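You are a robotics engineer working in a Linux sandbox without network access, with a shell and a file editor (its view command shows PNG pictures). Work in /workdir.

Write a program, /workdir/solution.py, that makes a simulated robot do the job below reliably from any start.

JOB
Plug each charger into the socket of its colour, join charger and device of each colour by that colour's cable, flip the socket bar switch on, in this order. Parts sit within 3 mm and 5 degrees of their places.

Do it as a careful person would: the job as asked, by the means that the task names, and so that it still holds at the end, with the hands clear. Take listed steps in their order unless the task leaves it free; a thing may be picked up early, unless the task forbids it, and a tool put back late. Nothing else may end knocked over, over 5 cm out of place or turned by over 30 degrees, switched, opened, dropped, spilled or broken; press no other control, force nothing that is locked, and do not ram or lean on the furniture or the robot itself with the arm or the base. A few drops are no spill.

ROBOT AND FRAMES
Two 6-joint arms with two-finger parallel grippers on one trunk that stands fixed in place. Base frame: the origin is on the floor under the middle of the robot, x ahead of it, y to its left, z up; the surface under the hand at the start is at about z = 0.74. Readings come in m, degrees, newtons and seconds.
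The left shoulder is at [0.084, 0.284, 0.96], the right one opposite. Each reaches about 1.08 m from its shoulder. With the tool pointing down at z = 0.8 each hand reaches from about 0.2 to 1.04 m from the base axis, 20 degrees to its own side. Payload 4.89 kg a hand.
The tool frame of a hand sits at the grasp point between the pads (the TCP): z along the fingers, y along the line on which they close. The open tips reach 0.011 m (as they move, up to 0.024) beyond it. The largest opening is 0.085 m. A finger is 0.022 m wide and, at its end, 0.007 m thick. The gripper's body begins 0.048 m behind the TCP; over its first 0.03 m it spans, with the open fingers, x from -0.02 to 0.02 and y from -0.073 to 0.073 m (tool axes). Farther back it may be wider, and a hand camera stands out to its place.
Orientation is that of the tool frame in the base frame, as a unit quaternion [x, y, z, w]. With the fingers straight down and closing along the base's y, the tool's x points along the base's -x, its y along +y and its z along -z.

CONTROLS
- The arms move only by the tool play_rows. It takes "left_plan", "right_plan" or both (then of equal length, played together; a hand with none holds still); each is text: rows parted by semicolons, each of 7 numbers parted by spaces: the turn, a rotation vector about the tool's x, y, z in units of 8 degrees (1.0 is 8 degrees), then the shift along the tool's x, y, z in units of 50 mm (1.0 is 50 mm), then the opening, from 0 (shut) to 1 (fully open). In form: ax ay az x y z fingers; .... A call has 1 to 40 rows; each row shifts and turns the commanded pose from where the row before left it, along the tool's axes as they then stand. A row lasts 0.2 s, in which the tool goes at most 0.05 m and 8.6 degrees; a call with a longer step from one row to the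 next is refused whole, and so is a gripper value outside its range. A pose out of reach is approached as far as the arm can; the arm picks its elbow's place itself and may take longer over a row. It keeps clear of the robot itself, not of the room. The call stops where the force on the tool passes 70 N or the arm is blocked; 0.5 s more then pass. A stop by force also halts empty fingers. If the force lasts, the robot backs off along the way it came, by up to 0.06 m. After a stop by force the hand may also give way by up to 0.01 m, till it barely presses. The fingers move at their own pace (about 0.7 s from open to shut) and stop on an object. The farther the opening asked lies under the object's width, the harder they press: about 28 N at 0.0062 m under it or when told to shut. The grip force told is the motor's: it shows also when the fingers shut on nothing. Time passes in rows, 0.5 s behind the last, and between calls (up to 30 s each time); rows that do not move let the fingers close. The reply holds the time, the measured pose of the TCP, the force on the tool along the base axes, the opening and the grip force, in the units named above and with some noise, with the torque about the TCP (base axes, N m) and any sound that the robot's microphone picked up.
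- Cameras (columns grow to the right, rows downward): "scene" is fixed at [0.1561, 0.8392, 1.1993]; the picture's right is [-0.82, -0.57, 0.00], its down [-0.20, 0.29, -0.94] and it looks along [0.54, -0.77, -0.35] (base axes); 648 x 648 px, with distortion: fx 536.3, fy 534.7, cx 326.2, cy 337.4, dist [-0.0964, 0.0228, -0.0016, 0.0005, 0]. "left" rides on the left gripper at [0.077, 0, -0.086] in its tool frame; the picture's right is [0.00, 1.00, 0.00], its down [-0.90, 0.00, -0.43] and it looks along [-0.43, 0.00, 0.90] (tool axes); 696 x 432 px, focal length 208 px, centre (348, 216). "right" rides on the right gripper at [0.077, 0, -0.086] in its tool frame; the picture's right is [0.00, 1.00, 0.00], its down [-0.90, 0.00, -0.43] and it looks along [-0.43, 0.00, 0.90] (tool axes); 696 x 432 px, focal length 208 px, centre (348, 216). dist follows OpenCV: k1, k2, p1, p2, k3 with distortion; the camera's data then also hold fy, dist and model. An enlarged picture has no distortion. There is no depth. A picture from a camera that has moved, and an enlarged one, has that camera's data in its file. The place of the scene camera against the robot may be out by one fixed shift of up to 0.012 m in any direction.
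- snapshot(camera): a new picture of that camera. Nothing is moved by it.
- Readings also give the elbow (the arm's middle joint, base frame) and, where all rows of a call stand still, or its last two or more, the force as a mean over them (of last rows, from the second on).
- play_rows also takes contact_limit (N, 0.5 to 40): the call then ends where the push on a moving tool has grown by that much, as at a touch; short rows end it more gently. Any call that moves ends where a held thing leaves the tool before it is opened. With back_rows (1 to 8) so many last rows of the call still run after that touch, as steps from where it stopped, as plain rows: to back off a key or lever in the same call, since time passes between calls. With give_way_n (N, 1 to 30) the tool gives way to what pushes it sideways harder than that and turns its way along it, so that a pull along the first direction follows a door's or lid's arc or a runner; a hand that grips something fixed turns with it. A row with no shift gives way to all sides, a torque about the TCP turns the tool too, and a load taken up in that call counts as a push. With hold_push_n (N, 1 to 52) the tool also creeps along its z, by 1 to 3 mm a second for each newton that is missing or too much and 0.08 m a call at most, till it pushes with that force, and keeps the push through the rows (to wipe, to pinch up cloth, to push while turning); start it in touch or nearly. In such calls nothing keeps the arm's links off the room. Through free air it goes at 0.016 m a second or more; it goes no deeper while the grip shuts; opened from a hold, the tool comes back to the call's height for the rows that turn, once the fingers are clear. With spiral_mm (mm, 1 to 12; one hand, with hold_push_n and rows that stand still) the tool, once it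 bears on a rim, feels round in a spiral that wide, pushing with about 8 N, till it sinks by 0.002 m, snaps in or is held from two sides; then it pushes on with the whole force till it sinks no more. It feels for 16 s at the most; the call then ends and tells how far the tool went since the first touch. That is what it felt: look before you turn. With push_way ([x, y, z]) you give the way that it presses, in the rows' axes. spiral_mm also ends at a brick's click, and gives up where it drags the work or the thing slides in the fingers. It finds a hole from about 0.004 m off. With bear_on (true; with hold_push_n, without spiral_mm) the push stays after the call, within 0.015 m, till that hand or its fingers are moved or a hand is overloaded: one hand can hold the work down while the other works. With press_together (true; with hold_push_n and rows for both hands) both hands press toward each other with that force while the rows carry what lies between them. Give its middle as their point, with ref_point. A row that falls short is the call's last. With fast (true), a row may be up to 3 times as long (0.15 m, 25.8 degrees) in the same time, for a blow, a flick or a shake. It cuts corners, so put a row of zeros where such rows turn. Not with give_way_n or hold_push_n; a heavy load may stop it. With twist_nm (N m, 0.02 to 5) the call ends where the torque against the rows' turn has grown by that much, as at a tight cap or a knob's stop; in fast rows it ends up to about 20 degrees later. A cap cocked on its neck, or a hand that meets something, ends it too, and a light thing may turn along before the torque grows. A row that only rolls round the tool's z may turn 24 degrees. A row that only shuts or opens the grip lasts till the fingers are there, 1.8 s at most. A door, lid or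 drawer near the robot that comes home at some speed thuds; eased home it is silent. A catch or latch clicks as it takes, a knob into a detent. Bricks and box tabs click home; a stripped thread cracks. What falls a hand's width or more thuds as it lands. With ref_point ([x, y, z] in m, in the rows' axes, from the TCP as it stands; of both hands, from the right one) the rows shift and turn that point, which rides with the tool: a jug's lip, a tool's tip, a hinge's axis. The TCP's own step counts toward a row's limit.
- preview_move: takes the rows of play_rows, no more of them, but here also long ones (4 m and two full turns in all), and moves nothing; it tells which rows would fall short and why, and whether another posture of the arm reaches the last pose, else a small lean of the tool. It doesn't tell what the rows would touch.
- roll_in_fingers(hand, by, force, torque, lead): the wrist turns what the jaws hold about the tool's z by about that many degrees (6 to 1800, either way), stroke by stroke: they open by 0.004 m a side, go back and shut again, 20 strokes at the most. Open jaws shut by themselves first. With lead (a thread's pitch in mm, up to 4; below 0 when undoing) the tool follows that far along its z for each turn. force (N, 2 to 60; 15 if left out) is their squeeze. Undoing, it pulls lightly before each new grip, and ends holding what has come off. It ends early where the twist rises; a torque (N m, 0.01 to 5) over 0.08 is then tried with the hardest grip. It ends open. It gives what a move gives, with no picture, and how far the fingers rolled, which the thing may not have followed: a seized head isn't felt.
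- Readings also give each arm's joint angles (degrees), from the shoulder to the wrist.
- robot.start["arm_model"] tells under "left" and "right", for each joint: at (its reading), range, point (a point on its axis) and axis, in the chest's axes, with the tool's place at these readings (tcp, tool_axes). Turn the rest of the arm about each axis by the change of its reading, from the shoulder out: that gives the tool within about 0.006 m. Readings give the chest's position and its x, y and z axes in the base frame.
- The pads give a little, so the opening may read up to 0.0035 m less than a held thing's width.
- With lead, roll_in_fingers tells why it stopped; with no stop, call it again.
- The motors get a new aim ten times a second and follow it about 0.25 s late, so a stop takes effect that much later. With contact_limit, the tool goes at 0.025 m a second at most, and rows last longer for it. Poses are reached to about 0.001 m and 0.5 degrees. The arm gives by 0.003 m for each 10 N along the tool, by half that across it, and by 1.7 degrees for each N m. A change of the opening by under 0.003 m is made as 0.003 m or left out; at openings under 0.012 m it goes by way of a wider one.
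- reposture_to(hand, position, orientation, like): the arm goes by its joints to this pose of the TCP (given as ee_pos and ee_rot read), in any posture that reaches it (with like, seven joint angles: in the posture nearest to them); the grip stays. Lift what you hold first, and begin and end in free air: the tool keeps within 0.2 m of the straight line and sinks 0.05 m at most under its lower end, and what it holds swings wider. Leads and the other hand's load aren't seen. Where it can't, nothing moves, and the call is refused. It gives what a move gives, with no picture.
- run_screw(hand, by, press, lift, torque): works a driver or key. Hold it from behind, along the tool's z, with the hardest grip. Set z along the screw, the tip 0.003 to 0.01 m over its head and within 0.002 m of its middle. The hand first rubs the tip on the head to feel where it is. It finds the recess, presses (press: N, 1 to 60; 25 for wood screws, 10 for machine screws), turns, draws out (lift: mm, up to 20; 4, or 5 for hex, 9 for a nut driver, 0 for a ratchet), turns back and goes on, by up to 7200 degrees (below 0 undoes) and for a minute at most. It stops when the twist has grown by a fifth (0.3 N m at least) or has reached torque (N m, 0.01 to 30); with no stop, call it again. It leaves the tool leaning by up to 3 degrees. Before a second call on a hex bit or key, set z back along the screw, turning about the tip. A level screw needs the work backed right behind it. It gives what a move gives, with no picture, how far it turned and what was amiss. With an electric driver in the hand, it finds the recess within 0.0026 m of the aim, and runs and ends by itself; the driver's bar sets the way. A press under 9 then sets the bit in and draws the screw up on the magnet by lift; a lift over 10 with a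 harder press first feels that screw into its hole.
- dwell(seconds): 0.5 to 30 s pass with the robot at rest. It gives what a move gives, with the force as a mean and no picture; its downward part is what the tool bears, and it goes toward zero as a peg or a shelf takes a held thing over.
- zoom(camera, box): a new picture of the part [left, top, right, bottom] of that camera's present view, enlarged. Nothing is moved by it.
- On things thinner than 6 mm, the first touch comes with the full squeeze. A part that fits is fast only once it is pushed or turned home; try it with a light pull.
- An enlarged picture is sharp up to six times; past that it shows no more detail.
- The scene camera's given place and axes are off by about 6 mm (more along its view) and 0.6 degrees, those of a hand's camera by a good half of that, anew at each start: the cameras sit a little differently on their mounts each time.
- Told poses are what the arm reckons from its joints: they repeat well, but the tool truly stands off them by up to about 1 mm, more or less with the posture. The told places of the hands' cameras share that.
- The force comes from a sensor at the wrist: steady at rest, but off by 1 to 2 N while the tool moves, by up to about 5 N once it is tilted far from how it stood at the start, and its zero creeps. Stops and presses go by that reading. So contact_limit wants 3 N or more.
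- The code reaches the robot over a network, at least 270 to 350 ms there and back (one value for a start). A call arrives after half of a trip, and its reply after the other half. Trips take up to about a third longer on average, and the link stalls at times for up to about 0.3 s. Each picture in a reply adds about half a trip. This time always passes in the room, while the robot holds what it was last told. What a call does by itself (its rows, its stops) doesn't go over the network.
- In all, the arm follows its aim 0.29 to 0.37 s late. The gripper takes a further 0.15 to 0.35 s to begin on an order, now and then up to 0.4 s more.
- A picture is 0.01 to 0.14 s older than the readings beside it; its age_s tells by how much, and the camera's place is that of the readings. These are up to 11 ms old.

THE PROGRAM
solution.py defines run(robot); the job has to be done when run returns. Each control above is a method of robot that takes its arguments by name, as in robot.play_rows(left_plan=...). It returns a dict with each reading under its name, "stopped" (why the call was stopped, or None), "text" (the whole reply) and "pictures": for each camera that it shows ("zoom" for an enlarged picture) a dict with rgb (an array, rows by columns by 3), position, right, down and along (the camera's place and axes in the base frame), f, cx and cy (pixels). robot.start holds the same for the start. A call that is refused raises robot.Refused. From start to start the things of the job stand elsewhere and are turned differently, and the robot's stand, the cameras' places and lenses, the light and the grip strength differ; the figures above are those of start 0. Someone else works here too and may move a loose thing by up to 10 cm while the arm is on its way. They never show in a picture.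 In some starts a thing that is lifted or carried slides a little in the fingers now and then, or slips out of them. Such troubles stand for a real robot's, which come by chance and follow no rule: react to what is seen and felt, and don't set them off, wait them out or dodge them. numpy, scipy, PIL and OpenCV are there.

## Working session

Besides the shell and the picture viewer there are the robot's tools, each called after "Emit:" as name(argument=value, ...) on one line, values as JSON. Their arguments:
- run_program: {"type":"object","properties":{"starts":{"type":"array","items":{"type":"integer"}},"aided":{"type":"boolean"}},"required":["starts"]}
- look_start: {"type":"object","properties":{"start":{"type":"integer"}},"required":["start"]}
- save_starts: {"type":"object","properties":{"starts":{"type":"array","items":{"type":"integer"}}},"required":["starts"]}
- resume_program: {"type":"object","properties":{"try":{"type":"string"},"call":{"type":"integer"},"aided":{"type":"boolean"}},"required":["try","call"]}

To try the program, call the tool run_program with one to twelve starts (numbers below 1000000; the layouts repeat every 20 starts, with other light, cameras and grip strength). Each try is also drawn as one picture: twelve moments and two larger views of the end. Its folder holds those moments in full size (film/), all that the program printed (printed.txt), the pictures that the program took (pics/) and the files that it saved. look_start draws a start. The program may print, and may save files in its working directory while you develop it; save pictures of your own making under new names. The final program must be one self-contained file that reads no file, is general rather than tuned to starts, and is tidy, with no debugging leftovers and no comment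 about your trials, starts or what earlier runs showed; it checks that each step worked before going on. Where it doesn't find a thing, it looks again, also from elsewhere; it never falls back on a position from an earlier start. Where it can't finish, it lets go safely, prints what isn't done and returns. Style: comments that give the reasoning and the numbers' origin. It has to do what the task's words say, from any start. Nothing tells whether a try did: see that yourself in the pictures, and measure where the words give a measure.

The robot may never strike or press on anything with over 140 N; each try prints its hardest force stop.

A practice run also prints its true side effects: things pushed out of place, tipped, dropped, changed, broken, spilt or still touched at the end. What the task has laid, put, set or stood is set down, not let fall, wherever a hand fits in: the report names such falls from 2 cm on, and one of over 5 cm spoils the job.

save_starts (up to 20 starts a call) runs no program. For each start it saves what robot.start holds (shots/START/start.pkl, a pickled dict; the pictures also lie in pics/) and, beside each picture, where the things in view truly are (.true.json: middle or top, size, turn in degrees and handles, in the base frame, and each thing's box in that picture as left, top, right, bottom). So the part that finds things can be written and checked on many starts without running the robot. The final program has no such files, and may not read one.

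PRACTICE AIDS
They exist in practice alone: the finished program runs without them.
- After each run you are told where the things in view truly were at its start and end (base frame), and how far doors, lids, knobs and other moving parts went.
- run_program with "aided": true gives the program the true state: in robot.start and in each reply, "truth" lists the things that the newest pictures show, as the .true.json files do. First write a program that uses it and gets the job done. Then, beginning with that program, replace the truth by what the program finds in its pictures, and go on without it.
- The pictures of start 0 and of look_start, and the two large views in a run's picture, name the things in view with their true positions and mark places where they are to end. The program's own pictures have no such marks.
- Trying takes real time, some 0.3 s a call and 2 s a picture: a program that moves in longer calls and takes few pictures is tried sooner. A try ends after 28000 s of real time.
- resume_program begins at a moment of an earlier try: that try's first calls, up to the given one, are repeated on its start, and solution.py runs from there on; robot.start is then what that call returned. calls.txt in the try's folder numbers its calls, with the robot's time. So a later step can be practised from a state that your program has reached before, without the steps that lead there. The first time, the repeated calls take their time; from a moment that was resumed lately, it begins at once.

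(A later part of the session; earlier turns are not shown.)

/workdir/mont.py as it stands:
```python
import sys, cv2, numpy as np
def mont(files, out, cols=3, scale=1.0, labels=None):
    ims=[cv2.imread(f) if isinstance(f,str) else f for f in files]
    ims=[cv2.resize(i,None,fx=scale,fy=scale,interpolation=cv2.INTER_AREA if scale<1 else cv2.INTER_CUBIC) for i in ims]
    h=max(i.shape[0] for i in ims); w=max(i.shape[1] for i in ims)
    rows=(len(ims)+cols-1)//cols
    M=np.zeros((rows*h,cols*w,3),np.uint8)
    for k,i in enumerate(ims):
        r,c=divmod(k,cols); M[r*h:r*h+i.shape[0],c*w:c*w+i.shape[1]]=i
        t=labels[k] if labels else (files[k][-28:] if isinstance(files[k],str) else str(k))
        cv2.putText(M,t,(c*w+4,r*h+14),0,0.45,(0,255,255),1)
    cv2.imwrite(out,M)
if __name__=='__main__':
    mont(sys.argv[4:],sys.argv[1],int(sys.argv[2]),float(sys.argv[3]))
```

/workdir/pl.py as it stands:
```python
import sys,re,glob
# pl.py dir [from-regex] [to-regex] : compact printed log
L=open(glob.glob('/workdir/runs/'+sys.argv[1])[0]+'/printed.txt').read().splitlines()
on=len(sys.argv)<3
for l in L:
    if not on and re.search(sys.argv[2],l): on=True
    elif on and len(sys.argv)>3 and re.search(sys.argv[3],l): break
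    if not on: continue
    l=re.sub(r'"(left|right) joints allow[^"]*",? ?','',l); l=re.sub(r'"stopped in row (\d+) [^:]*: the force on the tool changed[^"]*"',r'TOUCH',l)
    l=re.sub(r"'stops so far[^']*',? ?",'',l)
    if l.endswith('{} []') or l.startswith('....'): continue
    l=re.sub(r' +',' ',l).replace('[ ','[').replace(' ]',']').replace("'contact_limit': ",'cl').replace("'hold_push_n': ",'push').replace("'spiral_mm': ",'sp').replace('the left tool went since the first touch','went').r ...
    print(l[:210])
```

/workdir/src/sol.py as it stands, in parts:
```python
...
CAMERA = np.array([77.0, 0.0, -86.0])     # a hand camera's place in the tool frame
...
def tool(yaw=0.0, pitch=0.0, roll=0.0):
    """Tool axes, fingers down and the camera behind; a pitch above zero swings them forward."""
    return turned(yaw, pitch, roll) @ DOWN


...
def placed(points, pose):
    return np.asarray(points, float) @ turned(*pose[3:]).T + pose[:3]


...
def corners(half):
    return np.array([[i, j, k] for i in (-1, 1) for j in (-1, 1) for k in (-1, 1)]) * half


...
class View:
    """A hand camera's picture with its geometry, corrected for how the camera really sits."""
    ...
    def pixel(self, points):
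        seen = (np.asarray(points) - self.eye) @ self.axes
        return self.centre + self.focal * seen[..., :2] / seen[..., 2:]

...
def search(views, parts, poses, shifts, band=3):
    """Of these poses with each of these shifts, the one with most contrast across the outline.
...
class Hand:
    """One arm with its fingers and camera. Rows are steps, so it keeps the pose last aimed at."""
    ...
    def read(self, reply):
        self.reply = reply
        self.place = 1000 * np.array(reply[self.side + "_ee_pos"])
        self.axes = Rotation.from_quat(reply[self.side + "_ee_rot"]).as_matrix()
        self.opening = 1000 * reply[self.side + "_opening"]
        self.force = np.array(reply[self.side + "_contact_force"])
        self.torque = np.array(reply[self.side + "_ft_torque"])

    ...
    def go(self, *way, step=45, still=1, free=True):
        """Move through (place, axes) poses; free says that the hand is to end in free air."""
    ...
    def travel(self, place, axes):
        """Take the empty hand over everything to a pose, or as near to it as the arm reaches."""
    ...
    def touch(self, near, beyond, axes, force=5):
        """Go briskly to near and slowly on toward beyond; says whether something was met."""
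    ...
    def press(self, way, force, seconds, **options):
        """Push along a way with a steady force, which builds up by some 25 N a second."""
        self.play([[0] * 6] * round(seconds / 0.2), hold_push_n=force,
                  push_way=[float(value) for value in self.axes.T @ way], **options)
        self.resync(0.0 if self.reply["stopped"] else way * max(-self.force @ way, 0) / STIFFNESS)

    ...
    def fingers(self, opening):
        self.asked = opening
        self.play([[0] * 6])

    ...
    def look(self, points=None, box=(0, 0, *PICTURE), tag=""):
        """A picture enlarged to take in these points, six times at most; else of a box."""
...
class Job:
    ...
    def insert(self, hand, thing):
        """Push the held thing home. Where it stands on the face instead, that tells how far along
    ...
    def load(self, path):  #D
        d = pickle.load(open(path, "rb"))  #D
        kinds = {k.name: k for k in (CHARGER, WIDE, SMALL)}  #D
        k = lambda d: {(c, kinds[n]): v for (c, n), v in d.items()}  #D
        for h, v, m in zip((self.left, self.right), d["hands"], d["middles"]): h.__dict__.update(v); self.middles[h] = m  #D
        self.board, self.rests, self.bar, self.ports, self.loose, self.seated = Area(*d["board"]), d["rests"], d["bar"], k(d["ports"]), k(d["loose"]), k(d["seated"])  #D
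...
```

View /workdir/v/a.png

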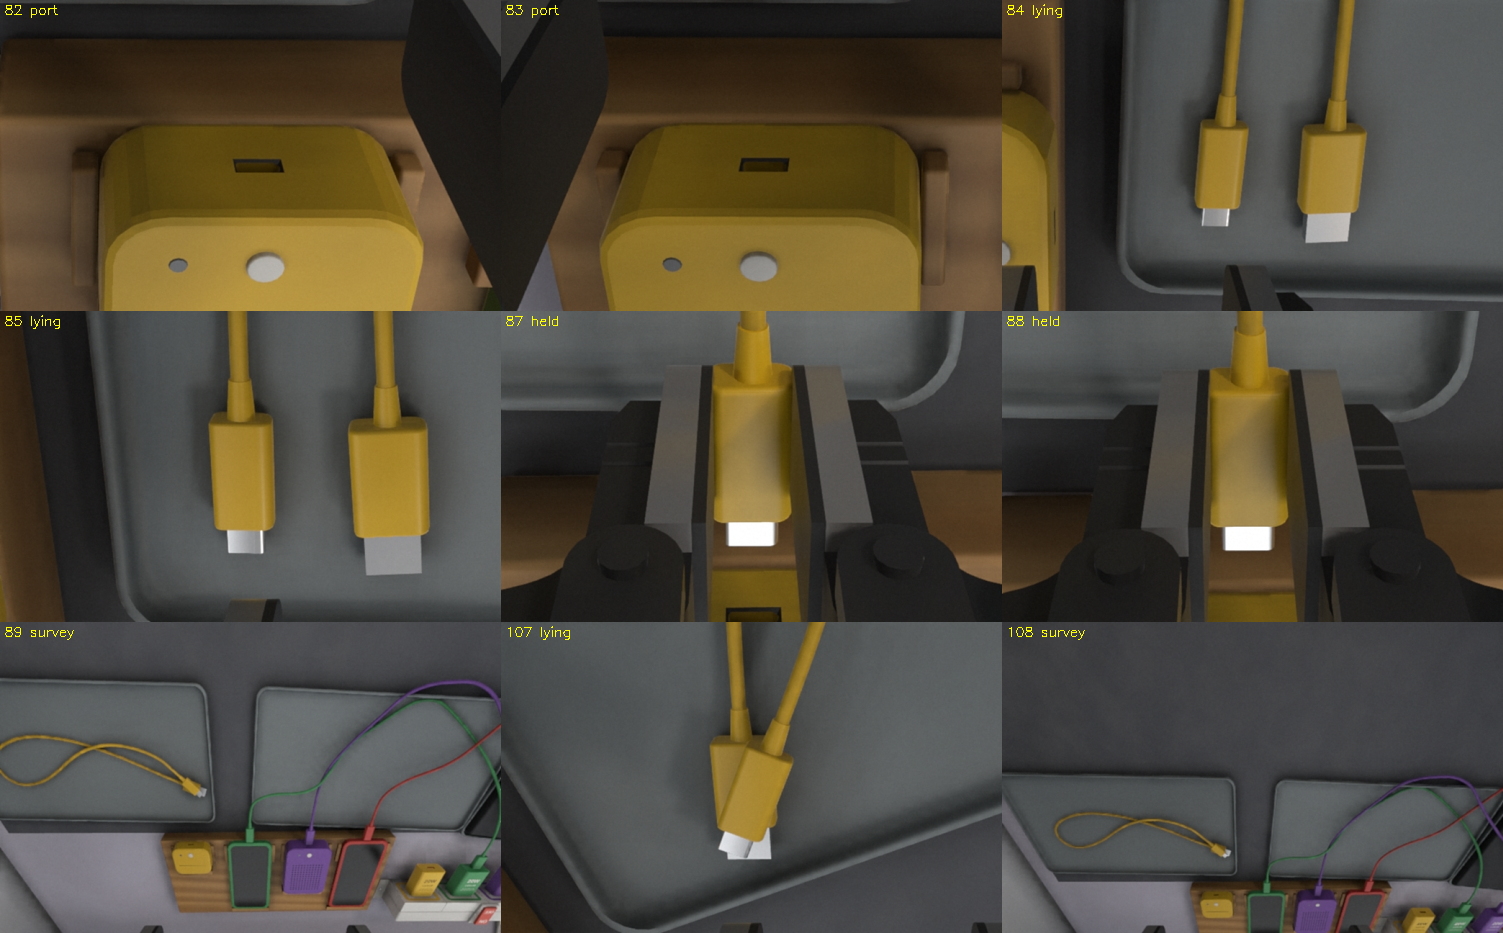

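```bash
cd /workdir && for d in runs/02[34]_*; do python3 pl.py ${d#runs/} | awk -v D=${d#runs/} '/^=====/{h=$0} /fit .* (lying|slanted)/{f=$0} /floor at/{ if ($3>2.0 || NF>3) {print D, h, "|", f, "|", $0} } /torque/{print "      ", $0} /met something/{print "      MET"}' | sed 's/===== //; s/ plug//; s/\([0-9]\.[0-9]\)[0-9]\{5,\}/\1/' | cut -c1-170; done; python3 pl.py 024_start54 | grep "^loose" | sed -n '1p;6p'
```

```text
023_start22 red small 0 left t 264.9 |  fit 48 slanted [704. 92.8 746.1 90. 0.5 -13.5] 0.78 |  floor at 2.1
023_start22 purple wide 0 left t 620.5 |  fit 78 lying [578.5 -273. 747.5 73.7 1.5 -2.8] 0.95 |  floor at 3.2
        torque [-90. 90. 20.] [-80. 240. -10.]
023_start22 purple wide 0 left t 620.5 |  fit 78 lying [578.5 -273. 747.5 73.7 1.5 -2.8] 0.95 |  floor at 1.2 aside [10.6 -3.1 0.]
023_start22 yellow wide 0 left t 765.6 |  fit 91 lying [680.6 -270.7 746.6 73. 1.6 -0.6] 0.86 |  floor at 3.3
        torque [-70. -120. 0.] [-150. -290. 0.]
023_start22 yellow wide 0 left t 765.6 |  fit 91 lying [680.6 -270.7 746.6 73. 1.6 -0.6] 0.86 |  floor at 1.8 aside [-10.5 3.2 0.]
      MET
023_start23 red small 0 left t 299.8 |  fit 51 lying [654.2 92.6 745.6 90. 0.3 -2.9] 0.86 |  floor at 2.4
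023_start23 green small 0 right t 469.5 |  fit 64 lying [569.7 91.4 745.6 89.9 0.5 -3.2] 0.94 |  floor at 2.1
023_start23 purple wide 0 left t 691.7 |  fit 83 lying [528.9 -272.4 745.8 73.7 1.9 0.7] 0.93 |  floor at 4.5
        torque [20. 10. 10.] [10. 190. 10.]
023_start23 purple wide 0 left t 691.7 |  fit 83 lying [528.9 -272.4 745.8 73.7 1.9 0.7] 0.93 |  floor at 2.6 aside [10.6 -3.1 0.]
023_start23 yellow small 0 right t 762.7 |  fit 89 slanted [661.4 -283.1 746.8 89.2 0 9.8] 0.93 |  floor at 13.4
      MET
023_start23 yellow wide 0 left t 876.5 |  fit 101 lying [627.6 -272.7 745.8 73.8 1.9 -0.9] 0.89 |  floor at 2.4
023_start26 red wide 2 left t 1046.6 |  fit 115 lying [680.2 181.7 749.6 49.5 -0.9 -3.8] 0.86 |  floor at 6.4
        torque [-70. -100. -10.] [-130. -260. -10.]
023_start26 red wide 2 left t 1046.6 |  fit 115 lying [680.2 181.7 749.6 49.5 -0.9 -3.8] 0.86 |  floor at -1.1 aside [-8.4 7.1 0.]
023_start27 purple small 0 right t 359.1 |  fit 54 slanted [569.8 -226.4 745.7 90.1 0.3 -0.5] 0.85 |  floor at 2.4
023_start27 yellow small 0 right t 719.6 |  fit 87 lying [653.8 -226.5 746.2 90.1 0.2 1.6] 0.86 |  floor at 2.2
      MET
      MET
023_start28 purple small 0 right t 410.3 |  fit 63 lying [619.6 -227.2 745.9 89.8 0.4 -3.1] 0.98 |  floor at 2.3
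023_start28 green small 0 right t 497.3 |  fit 69 lying [619.3 142.9 745.3 89.8 0.5 -1.3] 0.91 |  floor at 3.0
        torque [0. 20. 0.] [-80. 210. 10.]
023_start28 green small 0 right t 497.3 |  fit 69 lying [619.3 142.9 745.3 89.8 0.5 -1.3] 0.91 |  floor at 3.2 aside [11. 0 0.]
        torque [-30. 10. -10.] [-20. 100. -20.]
023_start28 green small 0 right t 497.3 |  fit 69 lying [619.3 142.9 745.3 89.8 0.5 -1.3] 0.91 |  floor at 3.1 aside [11. 0 0.]
023_start28 yellow small 0 right t 911.0 |  fit 122 lying [703.7 -227.1 746. 89.8 0.2 -1.] 0.97 |  floor at 2.2
023_start30 purple wide 0 left t 653.9 |  fit 82 lying [628.2 -272. 746.8 73.5 1.5 0.3] 0.94 |  floor at 3.6
        torque [60. 60. 30.] [0. 360. 30.]
023_start30 purple wide 0 left t 653.9 |  fit 82 lying [628.2 -272. 746.8 73.5 1.5 0.3] 0.94 |  floor at 1.7 aside [10.5 -3.1 0.]
023_start30 yellow small 0 right t 746.5 |  fit 91 slanted [758.3 -279.7 746.9 89.6 0.5 9.5] 0.93 |  floor at 10.2
      MET
023_start31 purple wide 0 left t 638.3 |  fit 79 lying [578.5 -220.7 747.7 73.6 2.4 0.5] 0.93 |  floor at 2.5
023_start33 red small 0 left t 250.2 |  fit 48 lying [703.8 92.3 745.4 90. 0.3 -1.3] 0.85 |  floor at 2.3
023_start33 purple small 0 right t 328.8 |  fit 54 lying [618.5 -277.2 744.5 90.1 0.6 0.5] 0.87 |  floor at 3.0
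        torque [0. 70. 40.] [20. 160. 50.]
023_start33 purple small 0 right t 328.8 |  fit 54 lying [618.5 -277.2 744.5 90.1 0.6 0.5] 0.87 |  floor at 3.1 aside [11. 0 0.]
        torque [-30. -20. 30.] [-10. 100. 20.]
023_start33 purple small 0 right t 328.8 |  fit 54 lying [618.5 -277.2 744.5 90.1 0.6 0.5] 0.87 |  floor at 3.2 aside [11. 0 0.]
023_start33 green small 0 right t 429.6 |  fit 60 slanted [618.8 92. 744.9 90. 0.5 -8.3] 0.72 |  floor at 2.2
023_start33 red wide 0 left t 583.6 |  fit 73 slanted [663.8 92.1 746. 90. 0.8 -0.8] 0.80 |  floor at 2.0
023_start33 purple wide 0 left t 641.7 |  fit 79 slanted [585.9 -272. 746.2 71.7 1. 2.3] 0.80 |  floor at 3.8
        torque [-90. 70. 20.] [-80. 290. 0.]
023_start33 purple wide 0 left t 641.7 |  fit 79 slanted [585.9 -272. 746.2 71.7 1. 2.3] 0.80 |  floor at 1.9 aside [10.5 -3.4 0.]
023_start34 purple wide 0 left t 603.0 |  fit 78 lying [628.8 -223.1 747. 73.4 1.7 -1.2] 0.98 |  floor at 3.0
        torque [90. -30. 40.] [90. 230. 10.]
023_start34 purple wide 0 left t 603.0 |  fit 78 lying [628.8 -223.1 747. 73.4 1.7 -1.2] 0.98 |  floor at 1.2 aside [10.5 -3.1 0.]
023_start35 red wide 0 left t 601.2 |  fit 76 slanted [563.5 143.3 745.4 90.2 1.8 -0.7] 0.71 |  floor at 2.7
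023_start35 purple wide 0 left t 660.8 |  fit 82 lying [478.4 -222. 746.2 73.4 1.6 2.5] 0.98 |  floor at 3.6
        torque [-70. 10. 30.] [-40. 240. 0.]
023_start35 purple wide 0 left t 660.8 |  fit 82 lying [478.4 -222. 746.2 73.4 1.6 2.5] 0.98 |  floor at 1.5 aside [10.5 -3.1 0.]
023_start35 yellow small 0 right t 730.4 |  fit 88 lying [606.6 -228.8 749. 89.7 0.5 2.1] 0.86 |  floor at 2.2
023_start36 purple wide 0 left t 682.1 |  fit 79 lying [529.2 -222.7 747.2 73.4 1.4 0.2] 0.98 |  floor at 3.5
        torque [-50. 10. 10.] [60. 300. -20.]
023_start36 purple wide 0 left t 682.1 |  fit 79 lying [529.2 -222.7 747.2 73.4 1.4 0.2] 0.98 |  floor at 2.0 aside [10.5 -3.1 0.]
023_start36 yellow small 0 right t 755.3 |  fit 85 lying [655.8 -229.1 748.1 89.9 0.4 -0.5] 0.96 |  floor at 2.3
023_start38 purple wide 0 left t 791.9 |  fit 93 lying [628.9 -271.5 747.8 73.3 2.1 -0.9] 0.95 |  floor at 2.5
023_start38 red wide 2 left t 1230.6 |  fit 142 slanted [763.6 95.3 751.9 57.2 -10. -4.5] 0.83 |  floor at 4.4
        torque [-100. 40. 20.] [-170. -160. 10.]
023_start38 red wide 2 left t 1230.6 |  fit 142 slanted [763.6 95.3 751.9 57.2 -10. -4.5] 0.83 |  floor at -2.9 aside [-9.3 5.9 0.]
      MET
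024_start42 purple small 0 right t 458.6 |  fit 73 lying [619. -276.5 745.3 89.9 0.2 0.5] 0.87 |  floor at 2.5
024_start42 purple wide 0 left t 711.7 |  fit 98 lying [578.8 -273.4 747.6 73.5 2. -2.2] 0.96 |  floor at 2.6
024_start42 yellow wide 0 left t 827.8 |  fit 111 slanted [668.5 -268. 745.7 75.9 1.2 0.1] 0.80 |  floor at 2.3
024_start45 purple wide 0 left t 592.4 |  fit 80 lying [478.7 -221. 747.6 73.6 2.2 0.9] 0.94 |  floor at 2.9
024_start46 red small 0 left t 285.1 |  fit 48 lying [654.3 142.3 745.3 90. 0.1 -2.4] 0.86 |  floor at 2.3
024_start46 green wide 0 left t 486.5 |  fit 66 slanted [530.1 142.5 745.2 90. 1.6 -6.6] 0.73 |  floor at 2.9
024_start46 red wide 0 left t 536.2 |  fit 72 slanted [614. 142.1 745.5 90.3 1.3 -0.2] 0.79 |  floor at 2.1
024_start46 purple wide 0 left t 588.5 |  fit 79 lying [529. -222.7 744.9 73.7 1.3 1.7] 0.96 |  floor at 5.0
        torque [-60. 80. 10.] [-50. 390. -20.]
024_start46 purple wide 0 left t 588.5 |  fit 79 lying [529. -222.7 744.9 73.7 1.3 1.7] 0.96 |  floor at 3.0 aside [10.6 -3.1 0.]
        torque [50. 30. 10.] [-10. 220. 0.]
024_start46 purple wide 0 left t 588.5 |  fit 79 lying [529. -222.7 744.9 73.7 1.3 1.7] 0.96 |  floor at 2.9 aside [10.6 -3.1 0.]
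024_start46 yellow small 0 right t 676.7 |  fit 86 slanted [671.7 -238.3 747.1 88.6 0.8 2.1] 0.82 |  floor at 8.7
      MET
024_start47 purple wide 0 left t 625.6 |  fit 81 lying [529.4 -222.4 747.3 73.8 2. -1.5] 0.95 |  floor at 3.0
        torque [190. 120. 10.] [200. 270. 10.]
024_start47 purple wide 0 left t 625.6 |  fit 81 lying [529.4 -222.4 747.3 73.8 2. -1.5] 0.95 |  floor at 1.3 aside [10.6 -3.1 0.]
024_start48 red small 0 left t 287.0 |  fit 48 slanted [705.3 143.5 745.6 90.2 0.7 -13.6] 0.75 |  floor at 2.6
024_start48 purple wide 0 left t 584.1 |  fit 78 lying [580.3 -222.3 746.4 73.8 1.5 1.8] 0.93 |  floor at 3.9
        torque [110. 0 40.] [150. 190. 10.]
024_start48 purple wide 0 left t 584.1 |  fit 78 lying [580.3 -222.3 746.4 73.8 1.5 1.8] 0.93 |  floor at 2.1 aside [10.6 -3.1 0.]
024_start50 purple wide 0 left t 588.3 |  fit 83 slanted [628.7 -271.7 746.1 73.2 1.1 -0.9] 0.83 |  floor at 3.9
        torque [90. 30. 20.] [120. 270. 10.]
024_start50 purple wide 0 left t 588.3 |  fit 83 slanted [628.7 -271.7 746.1 73.2 1.1 -0.9] 0.83 |  floor at 1.8 aside [10.5 -3.2 0.]
024_start54 purple wide 0 left t 584.6 |  fit 79 lying [628.7 -222.5 746.9 73.7 1.7 1.] 0.97 |  floor at 3.7
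        torque [-70. 10. -10.] [-20. 220. -30.]
024_start54 purple wide 0 left t 584.6 |  fit 79 lying [628.7 -222.5 746.9 73.7 1.7 1.] 0.97 |  floor at 1.7 aside [10.6 -3.1 0.]
024_start54 yellow small 0 right t 663.8 |  fit 86 slanted [758.1 -229.4 748.3 89.2 0.9 4.9] 0.83 |  floor at 3.2
        torque [-40. 40. 0.] [-110. 230. 0.]
024_start54 yellow small 0 right t 663.8 |  fit 86 slanted [758.1 -229.4 748.3 89.2 0.9 4.9] 0.83 |  floor at 2.6 aside [11. -0.2 0.]
024_start54 yellow wide 1 left t 901.3 |  fit 146 slanted [730.9 -220.7 749.4 67.3 3.4 -7.9] 0.55 |  floor at 9.3
      MET
024_start55 purple small 0 right t 319.7 |  fit 54 slanted [518.2 -226.4 744.6 89.9 0.9 3.1] 0.85 |  floor at 2.6
024_start55 green small 0 right t 387.3 |  fit 60 slanted [518.4 142.3 745.4 89.4 3.9 -38.8] 0.54 |  floor at 2.0
024_start55 purple wide 0 left t 565.7 |  fit 79 lying [478.7 -222.1 747.2 73.7 2.5 0.9] 0.95 |  floor at 3.3
        torque [-110. 120. 20.] [-60. 270. -20.]
024_start55 purple wide 0 left t 565.7 |  fit 79 lying [478.7 -222.1 747.2 73.7 2.5 0.9] 0.95 |  floor at 1.5 aside [10.6 -3.1 0.]
024_start55 yellow small 0 right t 643.1 |  fit 86 lying [604.6 -228.4 744.8 89.9 1.2 4.6] 0.94 |  floor at 5.6
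        torque [120. 90. 20.] [150. 220. 20.]
024_start55 yellow small 0 right t 643.1 |  fit 86 lying [604.6 -228.4 744.8 89.9 1.2 4.6] 0.94 |  floor at 4.6 aside [11. 0 0.]
        torque [70. 0 10.] [30. -100. 0.]
024_start55 yellow small 0 right t 643.1 |  fit 86 lying [604.6 -228.4 744.8 89.9 1.2 4.6] 0.94 |  floor at 4.7 aside [-11. 0 0.]
      MET
024_start55 yellow small 1 right t 685.4 |  fit 91 lying [613.2 -228.6 745. 87.6 1.7 1.9] 0.92 |  floor at 2.2
024_start56 purple small 0 right t 360.7 |  fit 54 slanted [569.6 -228.2 745.5 90. 0.7 -12.5] 0.77 |  floor at 2.3
024_start56 green small 0 right t 437.3 |  fit 60 lying [569.7 141.6 745.4 89.9 0.4 0.6] 0.97 |  floor at 2.2
024_start56 purple wide 0 left t 685.5 |  fit 81 slanted [528.7 -222.5 747. 73.5 2.3 1.7] 0.85 |  floor at 3.4
        torque [-20. -80. 30.] [40. 170. -10.]
024_start56 purple wide 0 left t 685.5 |  fit 81 slanted [528.7 -222.5 747. 73.5 2.3 1.7] 0.85 |  floor at 1.6 aside [10.5 -3.1 0.]
024_start56 yellow small 0 right t 745.9 |  fit 87 slanted [656.4 -229.9 746. 89.5 0.4 12.2] 0.91 |  floor at 9.7
      MET
024_start56 yellow small 1 right t 777.2 |  fit 92 lying [659.8 -229.9 745.8 89.4 0.2 0.8] 0.85 |  floor at 4.8
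        torque [140. 70. 20.] [140. 140. 30.]
024_start56 yellow small 1 right t 777.2 |  fit 92 lying [659.8 -229.9 745.8 89.4 0.2 0.8] 0.85 |  floor at 3.8 aside [11. -0.1 0.]
        torque [-20. -40. 10.] [10. -180. 10.]
024_start56 yellow small 1 right t 777.2 |  fit 92 lying [659.8 -229.9 745.8 89.4 0.2 0.8] 0.85 |  floor at 2.1 aside [-11. 0.1 0.]
024_start58 purple wide 0 left t 670.7 |  fit 83 lying [628.1 -271.5 747.6 73.5 1.9 1.6] 0.93 |  floor at 2.9
loose rw[715 143 748 89] yw[715 -228 748 90] gw[631 144 748 90] pw[631 -227 748 90] rs[756 142 748 90] ys[755 -227 748 91] gs[671 142 748 90] ps[671 -227 748 90]
loose rw[713 143 748 90] yw[715 -228 748 90] gw[629 143 749 90] pw[631 -227 748 90] rs[753 143 748 90] ys[755 -227 748 91] gs[669 143 748 90] ps[671 -227 748 90] pc[661 287 781 -9]
```

```bash
cd /workdir && cat runs/02[34]_*/printed.txt | grep "fit .* slot" | awk '{print int($NF*10)/10}' | sort -n | uniq -c | tr '\n' ' '; echo; cat runs/02[34]_*/printed.txt | grep "floor at" | awk '{print int($3*2+100)/2-50}' | sort -n | uniq -c | tr '\n' ' '; grep -h "fit .* slot" runs/02[34]_*/printed.txt -H | awk '$NF<0.6' | cut -c6-120
```

```text
      1 0.3       9 0.4      10 0.5       5 0.6       7 0.7      26 0.8      90 0.9     105 1 
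      1 -4       1 -3.5       1 -3       2 -2.5       3 -2      10 -1.5      13 -1      21 -0.5      20 0      31 0.5      29 1      29 1.5      23 2      13 2.5      14 3       8 3.5       1 4       4 4.5       1 5       1 5.5       1 6       1 8.5       1 9       1 9.5       1 10       1 13 023_start22/printed.txt:   fit 80 slot [808.4 285.3 780.6  -0.1   0.    0. ] 0.54
023_start26/printed.txt:   fit 84 slot [760.  412.3 782.2   0.    0.    0. ] 0.49
023_start26/printed.txt:   fit 85 slot [759.8 412.6 782.2   0.    0.    0. ] 0.48
023_start26/printed.txt:   fit 86 slot [760.5 412.4 782.2   0.    0.    0. ] 0.49
023_start27/printed.txt:   fit 83 slot [760.  335.2 780.3  -0.1   0.    0. ] 0.56
023_start28/printed.txt:   fit 79 slot [805.7 258.6 777.3  -0.    0.    0. ] 0.54
023_start28/printed.txt:   fit 80 slot [808.1 256.7 777.3  -0.    0.    0. ] 0.49
023_start35/printed.txt:   fit 70 slot [707.7 260.3 778.4  -0.    0.    0. ] 0.52
023_start35/printed.txt:   fit 71 slot [708.9 260.1 778.4  -0.    0.    0. ] 0.48
023_start35/printed.txt:   fit 84 slot [707.3 335.7 778.9  -0.    0.    0. ] 0.52
023_start38/printed.txt:   fit 87 slot [859.7 362.7 782.    0.1   0.    0. ] 0.49
023_start38/printed.txt:   fit 88 slot [859.8 363.  782.    0.1   0.    0. ] 0.52
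024_start43/printed.txt:   fit 63 slot [ 701.9 -183.5  774.3    0.     0.     0. ] 0.44
024_start47/printed.txt:   fit 83 slot [759.1 336.4 780.   -0.    0.    0. ] 0.58
024_start54/printed.txt:   fit 88 slot [ 799.3 -228.5  782.     0.     0.     0. ] 0.44
024_start54/printed.txt:   fit 89 slot [ 801.6 -230.5  782.     0.     0.     0. ] 0.31
024_start55/printed.txt:   fit 81 slot [708.  335.7 781.5  -0.    0.    0. ] 0.57
024_start58/printed.txt:   fit 70 slot [858.2 209.3 781.5  -0.    0.    0. ] 0.50
024_start58/printed.txt:   fit 71 slot [857.9 209.7 781.5  -0.    0.    0. ] 0.54
024_start58/printed.txt:   fit 87 slot [857.8 285.6 779.8  -0.    0.    0. ] 0.48
```

```bash
cd /workdir && cat > t18.py <<'E'
import sys,pickle,numpy as np,cv2
sys.path.insert(0,'src'); import sol
from mont import mont
ims=[]
def show(d,k,c,yaw,op,z):
    l=pickle.load(open('runs/%s/log.pkl'%d,'rb'))[k]; v=sol.View(l['pic'],l['offset'],l['mount'],l['cast'])
    im=cv2.convertScaleAbs(v.picture['rgb'][...,::-1].copy(),alpha=1.6)
    for s in -1,1:
        q=sol.placed([[-11,s*op/2,0],[11,s*op/2,0],[11,s*(op/2+7),0],[-11,s*(op/2+7),0]],np.r_[c,z,yaw,0,0])
        cv2.polylines(im,[np.rint(v.pixel(q)).astype(np.int32)],True,(0,0,255),1)
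    ims.append(im)
for k in 84,85: show('024_start54',k,[758.8,-232.8],89.5,21.8,747.5)
for k in 84,85: show('024_start55',k,[604.6,-231.4],89.9,21.8,746.5)
mont(ims,'v/a.png',2,1,['']*len(ims))
E
python3 t18.py; python3 pl.py 024_start54 | grep -B1 "floor at" | grep " t " | cut -c1-90;  python3 pl.py 024_start55 "===== yellow small" | head -24
```

```text
 l t 288.6 [754.4 139.5 767.9] [90. 0.1 -0.1] F [0.3 0.3 0.9] o 21.8 {cl5} [TOUCH]
 r t 358.0 [669.9 -230. 768.6] [89.8 -0.1 -0.1] F [-0.2 -0.1 2.2] o 21.8 {cl5} [TOUCH]
 r t 421.2 [669.5 139.6 768.6] [90.2 0 -0.2] F [0. 0.3 1.6] o 21.1 {cl5} [TOUCH]
 l t 491.1 [629.6 139.5 767.6] [90.2 -0.3 0.2] F [0.3 0.5 1.5] o 25.4 {cl5} [TOUCH]
 l t 534.3 [713.9 139.5 767.9] [90.4 0 0.] F [-0.5 0.2 1.3] o 25.0 {cl5} [TOUCH]
 l t 602.2 [627.8 -226. 770.1] [73.7 -0.1 -0.1] F [-0.2 0.6 0.8] o 25.4 {cl5} [TOUCH]
 l t 610.3 [638.6 -228.1 768.1] [73.6 0.1 -0.1] F [-0.2 0.3 1.3] o 20.3 {cl5} [TOUCH]
 r t 685.5 [758.8 -232.8 771.5] [89.5 0.1 -0.1] F [0.3 0.3 1.] o 21.8 {cl5} [TOUCH]
 r t 693.2 [768.9 -233. 770.9] [89. 0.1 -0.1] F [-5. -0.2 2.9] o 15.6 {cl5} [TOUCH]
 r t 962.6 [730.7 -222.9 777.5] [68.5 -0.1 -0.1] F [-0.2 0.1 1.3] o 20.7 {cl5} [TOUCH]
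===== yellow small plug 0 right t 643.1
 fit 84 port [658.3 -225.8 779. -1.9 0 -0.2] 1.00
 fit 86 lying [604.6 -228.4 744.8 89.9 1.2 4.6] 0.94
 r t 662.5 [604.8 -231.6 770.4] [89.8 -0.2 0.1] F [0.6 -0.7 0.9] o 21.6 {cl5} [TOUCH]
 floor at 5.670716596235593
 r t 664.5 [605.2 -231.6 770.] [89.8 -0.1 0.1] F [0.3 -1.4 9.4] o 22.0 {push10} []
 torque [120. 90. 20.] [150. 220. 20.]
 r t 670.1 [614.9 -231.5 769.4] [89.9 -0.1 -0.2] F [-0.1 -0.5 -0.2] o 16.8 {cl5} [TOUCH]
 floor at 4.670716596235593 aside [11. 0 0.]
 r t 672.0 [615.9 -231.6 769.3] [89.9 -0.2 -0.6] F [-1.6 -1. 9.] o 16.8 {push10} []
 torque [70. 0 10.] [30. -100. 0.]
 r t 677.5 [604.3 -231.6 769.5] [89.8 0.2 0.4] F [0.1 -1.6 2.1] o 16.8 {cl5} [TOUCH]
 floor at 4.770716596235616 aside [-11. 0 0.]
 r t 679.2 [604.3 -231.5 769.3] [89.9 0.2 0.1] F [-0.4 -1.9 7.8] o 16.8 {push6} []
 r t 681.9 [604.2 -231.4 767.6] [89.9 -0.2 0.4] F [0.2 -0.5 5.3] o 41.2 {push6} []
 trouble: a finger met something beside the yellow small plug
===== yellow small plug 1 right t 685.4
board Area(pose=array([738.6, -85.4, 768. , -1.6, 0 , 0.]), half=array([92.2, 194.6])) [660.6 -226.3 778. -1.6 0 0.] 5976
loose yw[562 -226 748 96] ys[614 -228 748 89]
 fit 89 port [659.1 -225.7 779.5 -1.6 0 -0.2] 1.00
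 fit 91 lying [613.2 -228.6 745. 87.6 1.7 1.9] 0.92
 r t 708.0 [613. -231.3 767.2] [87.5 0.1 0.2] F [0.1 -0.4 1.2] o 18.0 {cl5} [TOUCH]
 floor at 2.2933223211707627
 closed 12.4 [613.3 -231.3 768.4] [87.6 0.2 -0.2]
```

View /workdir/v/a.png

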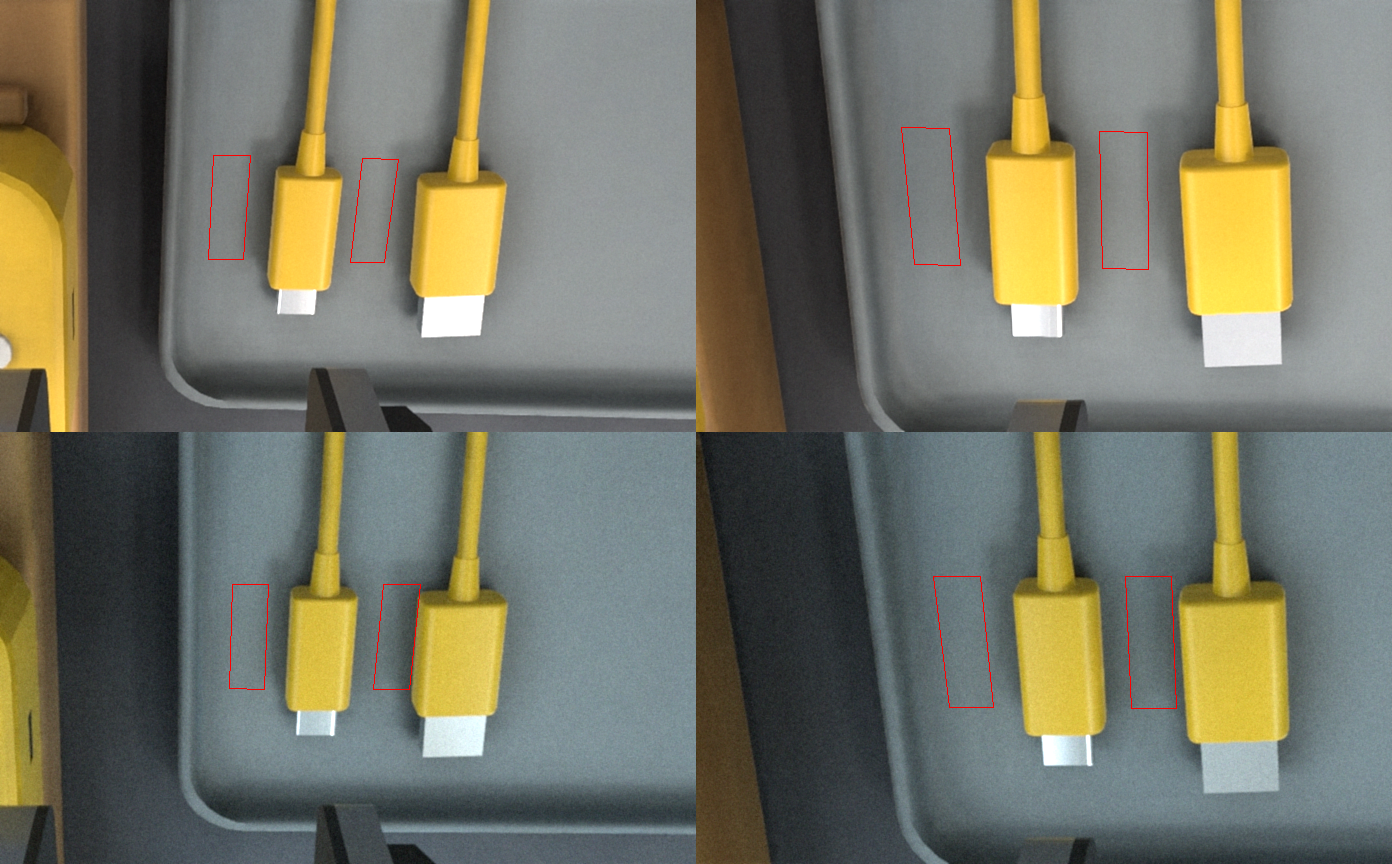

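```bash
cd /workdir && grep -n -E "68[0-9]\.[0-9]" runs/024_start54/calls.txt | cut -c1-150 | head; cat > tmp/probe.py <<'E'
import sys; sys.path.insert(0,'/workdir/src')
import numpy as np, cv2, pickle
import sol
from sol import *
def run(robot):
    L,R=Hand(robot,'left'),Hand(robot,'right'); R.asked=21.6
    print(R.place,R.opening,R.force)
    target=np.array([758.,-232,750])
    ax=tool(-90,35)
    sight=np.array([-0.55,0,0.835])
    L.travel(np.array([600,150,950.]),tool(-60,10))
    p=target-ax@(260*sight+CAMERA); print(p)
    L.travel(p,ax)
    def pic(n):
        v=L.look(target+corners([40,5,15])); cv2.imwrite(n+'.png',v.picture['rgb'][...,::-1])
    pic('a')
    R.press(-Z,10,1.0); print(R.place,R.force,R.torque); pic('b')
    R.go((R.place+Z*1.5,R.axes)); R.fingers(16); 
    R.touch(R.place,R.place-8*Z,R.axes); print(R.place,R.opening,R.force,R.torque); pic('c')
    R.press(-Z,10,1.0); print(R.place,R.force,R.torque); pic('d')
E
cp tmp/probe.py solution.py
```

```text
328:328 680.5 s play_rows
329:329 680.8 s zoom
330:330 683.2 s play_rows
331:331 685.5 s play_rows
332:332 687.4 s play_rows
333:333 689.3 s play_rows
826:826 1683.0 s play_rows
827:827 1683.2 s zoom
828:828 1686.5 s play_rows
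829:829 1689.1 s play_rows
```

Emit:
resume_program(try="024_start54", call=331)

```text
start 54: the program ran to its end; ended at 702 s after 11 calls; force stops 0; side effects: lead tray is still touched; picture: runs/025_start54/film.png
truly, at the start (base frame, m): red charger middle [0.776, 0.351, 0.775], turned 171.0 degrees; green charger middle [0.764, 0.272, 0.775], turned 171.0 degrees; yellow charger middle [0.682, 0.366, 0.775], turned 171.0 degrees; purple charger middle [0.67, 0.286, 0.775], turned 171.0 degrees; red cable middle [0.734, -0.02, 0.746]; red wide plug middle [0.714, 0.144, 0.748], turned 91.0 degrees; red small plug middle [0.754, 0.143, 0.748], turned 88.0 degrees; green cable middle [0.65, -0.02, 0.746]; green wide plug middle [0.63, 0.144, 0.748], turned 91.0 degrees; green small plug middle [0.67, 0.143, 0.748], turned 87.0 degrees; yellow cable middle [0.734, -0.39, 0.746]; yellow wide plug middle [0.714, -0.226, 0.748], turned 91.0 degrees; yellow small plug middle [0.754, -0.227, 0.748], turned 89.0 degrees; purple cable middle [0.65, -0.39, 0.746]; purple wide plug middle [0.63, -0.226, 0.748], turned 91.0 degrees; purple small plug middle [0.67, -0.227, 0.748], turned 89.0 degrees
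truly, at the end (base frame, m): red charger middle [0.895, 0.412, 0.781], turned -22.0 degrees; green charger middle [0.895, 0.26, 0.782], turned -66.0 degrees; yellow charger middle [0.895, 0.184, 0.782], turned -70.0 degrees; purple charger middle [0.895, 0.336, 0.782], turned -70.0 degrees; red cable middle [0.691, 0.254, 0.764]; red wide plug middle [0.848, 0.412, 0.78], turned -26.0 degrees; red small plug middle [0.793, 0.059, 0.775], turned -2.0 degrees; green cable middle [0.702, 0.088, 0.762]; green wide plug middle [0.848, 0.26, 0.781], turned 34.0 degrees; green small plug middle [0.792, -0.131, 0.775], turned 75.0 degrees; yellow cable middle [0.738, -0.391, 0.746]; yellow wide plug middle [0.725, -0.226, 0.748], turned -155.0 degrees; yellow small plug middle [0.757, -0.229, 0.748], turned -147.0 degrees; purple cable middle [0.687, 0.144, 0.764]; purple wide plug middle [0.848, 0.336, 0.781], turned -61.0 degrees; purple small plug middle [0.793, -0.037, 0.785], turned -7.0 degrees
[ 758.8 -232.5  771.6] 21.8 [0.3 0.3 1. ]
[ 758.  -102.7  819.5]
   r t 693.6 [ 759.1 -232.5  771.1] [89.5  0.2  0. ] F [0.3 0.  9. ] o 21.8 {'hold_push_n': 10} []
[ 759.1 -232.5  771.1] [0.3 0.  9. ] [-0.   0.2  0. ]
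   r t 699.0 [ 758.4 -232.8  770.5] [89.   0.  -0.2] F [0.1 0.2 0.4] o 16.0 {'contact_limit': 5} ["stopped in row 5 (right hand): the force on the tool changed by as much as was asked; the commanded pose now lies on the row's line, as far along as the tool got"]
[ 758.4 -232.8  770.5] 16.0 [0.1 0.2 0.4] [-0.  0.  0.]
   r t 701.4 [ 757.7 -232.6  768.6] [89.   0.  -0.2] F [-2.2 -0.1  9.4] o 16.4 {'hold_push_n': 10} []
[ 757.7 -232.6  768.6] [-2.2 -0.1  9.4] [-0.   0.1  0. ]
```

```bash
cd /workdir && python3 - <<'E'
import cv2
from mont import mont
mont([cv2.convertScaleAbs(cv2.imread('runs/025_start54/%s.png'%n),alpha=1.5) for n in 'abcd'],'v/a.png',2,1,list('abcd'))
E
```

```text
(no output)
```

View /workdir/v/a.png

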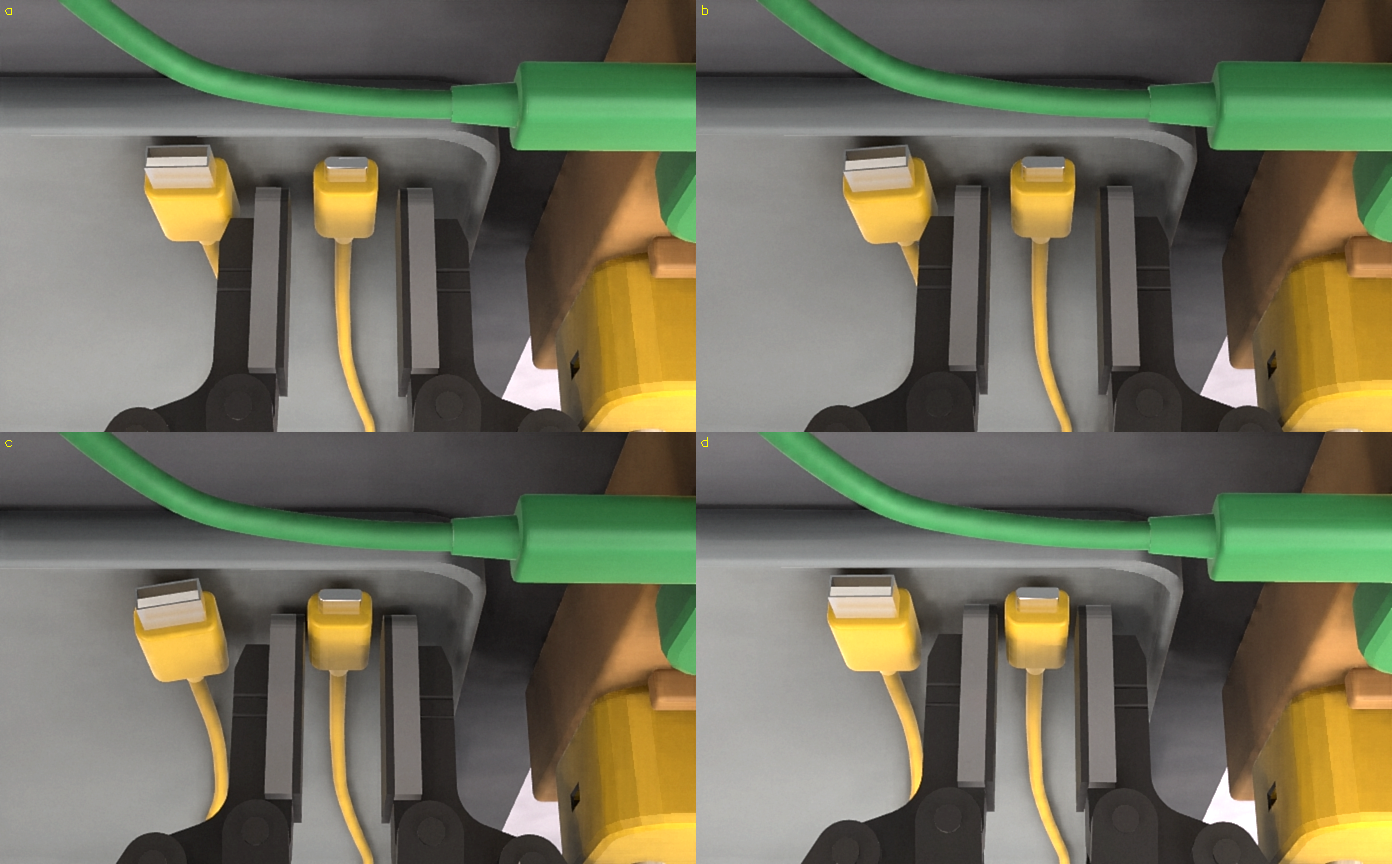

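```bash
cd /workdir && cat > t19.py <<'E'
import sys,pickle,numpy as np,cv2
from mont import mont
ims=[];lab=[]
for d,k in ('023_start23',88),('023_start30',90),('024_start46',85),('024_start56',86),('024_start56',91),('023_start35',87):
    l=pickle.load(open('runs/%s/log.pkl'%d,'rb'))[k]; ims.append(l['pic']['rgb'][...,::-1].copy()); lab.append(d)
mont(ims,'v/a.png',3,.7,lab)
E
python3 t19.py
```

```text
(no output)
```

View /workdir/v/a.png

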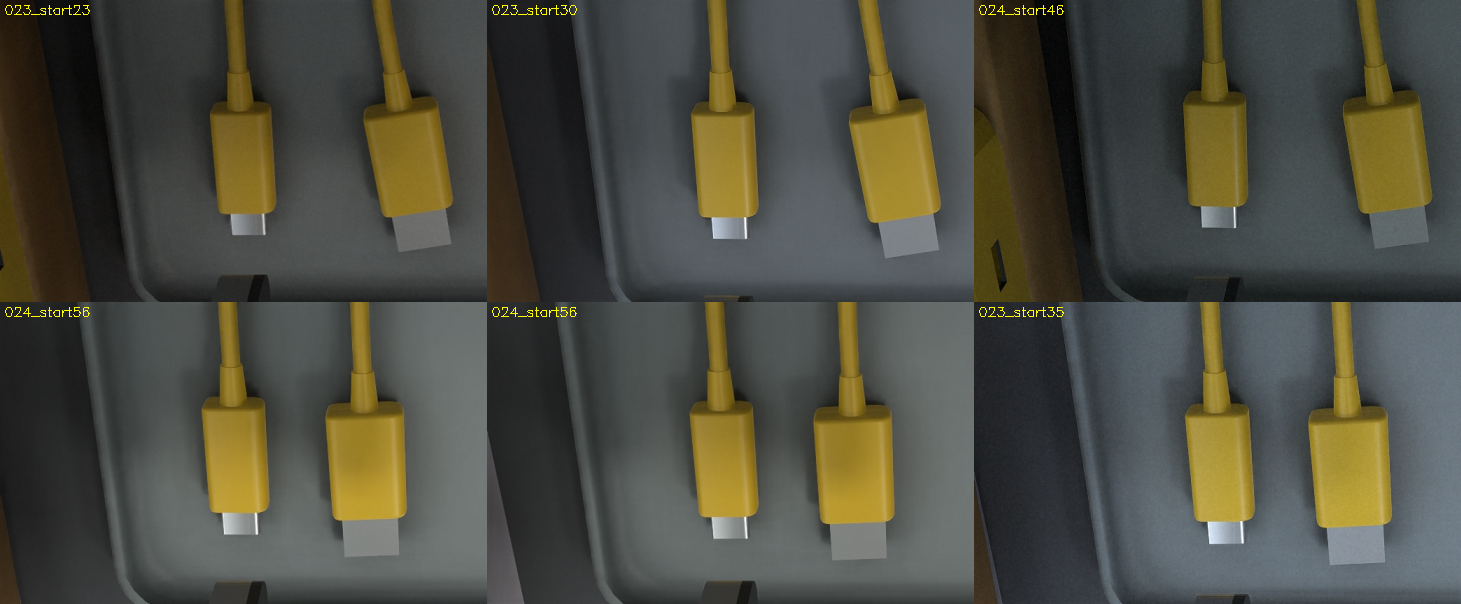

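```bash
cd /workdir && cat > tmp/st4.py <<'E'
import glob,re,numpy as np
T={'red':775,'purple':785,'green':775,'yellow':782}; R=[]
def nums(l): return [float(x) for x in re.search(r'\[([^\]]*)\]',l).group(1).split()]
for d in sorted(glob.glob('/workdir/runs/02[34]_*')):
    for b in open(d+'/printed.txt').read().split('=====')[1:]:
        h=b.split()
        if h[1]!='small' or h[3]!='0': continue
        L=b.splitlines()
        try:
            port=nums([l for l in L if ' port ' in l][0])[2]-T[h[0]]
            ly=nums([l for l in L if ' lying ' in l][-1])[2]
            fl=[float(l.split()[2]) for l in L if 'floor at' in l]
            tips=[l for l in L if ' tip ' in l]; snap=[l for l in tips if 'True' in l][0]
            goes=sum(' tip t' in l for l in tips)
            faces=[float(l.split()[2]) for l in L if 'face at' in l]
            if len(fl)==1 and abs(fl[0])<3.2: R.append((port,ly-748,ly+fl[0]-748,goes,h[4]=='left',sum(faces),nums(tips[0])[0]))
        except IndexError: pass
R=np.array(R); np.set_printoptions(precision=2,suppress=True)
print(len(R),'port,lying,floor,goes,left,faces,first touch\nmean',R.mean(0),'\nsd',R.std(0)); print(np.corrcoef(R.T))
for name,e in ('port-lying',R[:,0]-R[:,1]),('port',R[:,0]),('port-floor',R[:,0]-R[:,2]):
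    print(name,'%.2f %.2f'%(e.mean(),e.std()),' first-go',e[R[:,3]==1].mean().round(2),e[R[:,3]==1].std().round(2),' later',np.sort(e[R[:,3]>1]))
E
python3 tmp/st4.py
```

```text
83 port,lying,floor,goes,left,faces,first touch
mean [-0.69 -1.   -0.01  1.14  0.28  0.05  0.44] 
sd [1.25 1.06 0.55 0.38 0.45 0.39 1.27]
[[ 1.    0.85  0.22 -0.07  0.36  0.06  0.16]
 [ 0.85  1.    0.38  0.08  0.21  0.01 -0.18]
 [ 0.22  0.38  1.    0.28 -0.02  0.01 -0.22]
 [-0.07  0.08  0.28  1.   -0.09  0.3  -0.41]
 [ 0.36  0.21 -0.02 -0.09  1.    0.03  0.02]
 [ 0.06  0.01  0.01  0.3   0.03  1.   -0.09]
 [ 0.16 -0.18 -0.22 -0.41  0.02 -0.09  1.  ]]
port-lying 0.31 0.65  first-go 0.39 0.62  later [-1.  -0.9 -0.9 -0.6 -0.2 -0.2 -0.1  0.3  0.3  0.6  0.9]
port -0.69 1.25  first-go -0.67 1.25  later [-3.2 -2.5 -1.5 -1.5 -0.8 -0.7 -0.6  0.   0.3  0.4  0.7]
port-floor -0.68 1.24  first-go -0.58 1.19  later [-3.29 -3.25 -2.88 -2.51 -1.37 -1.15 -0.72 -0.61  0.1   0.48  0.75]
```

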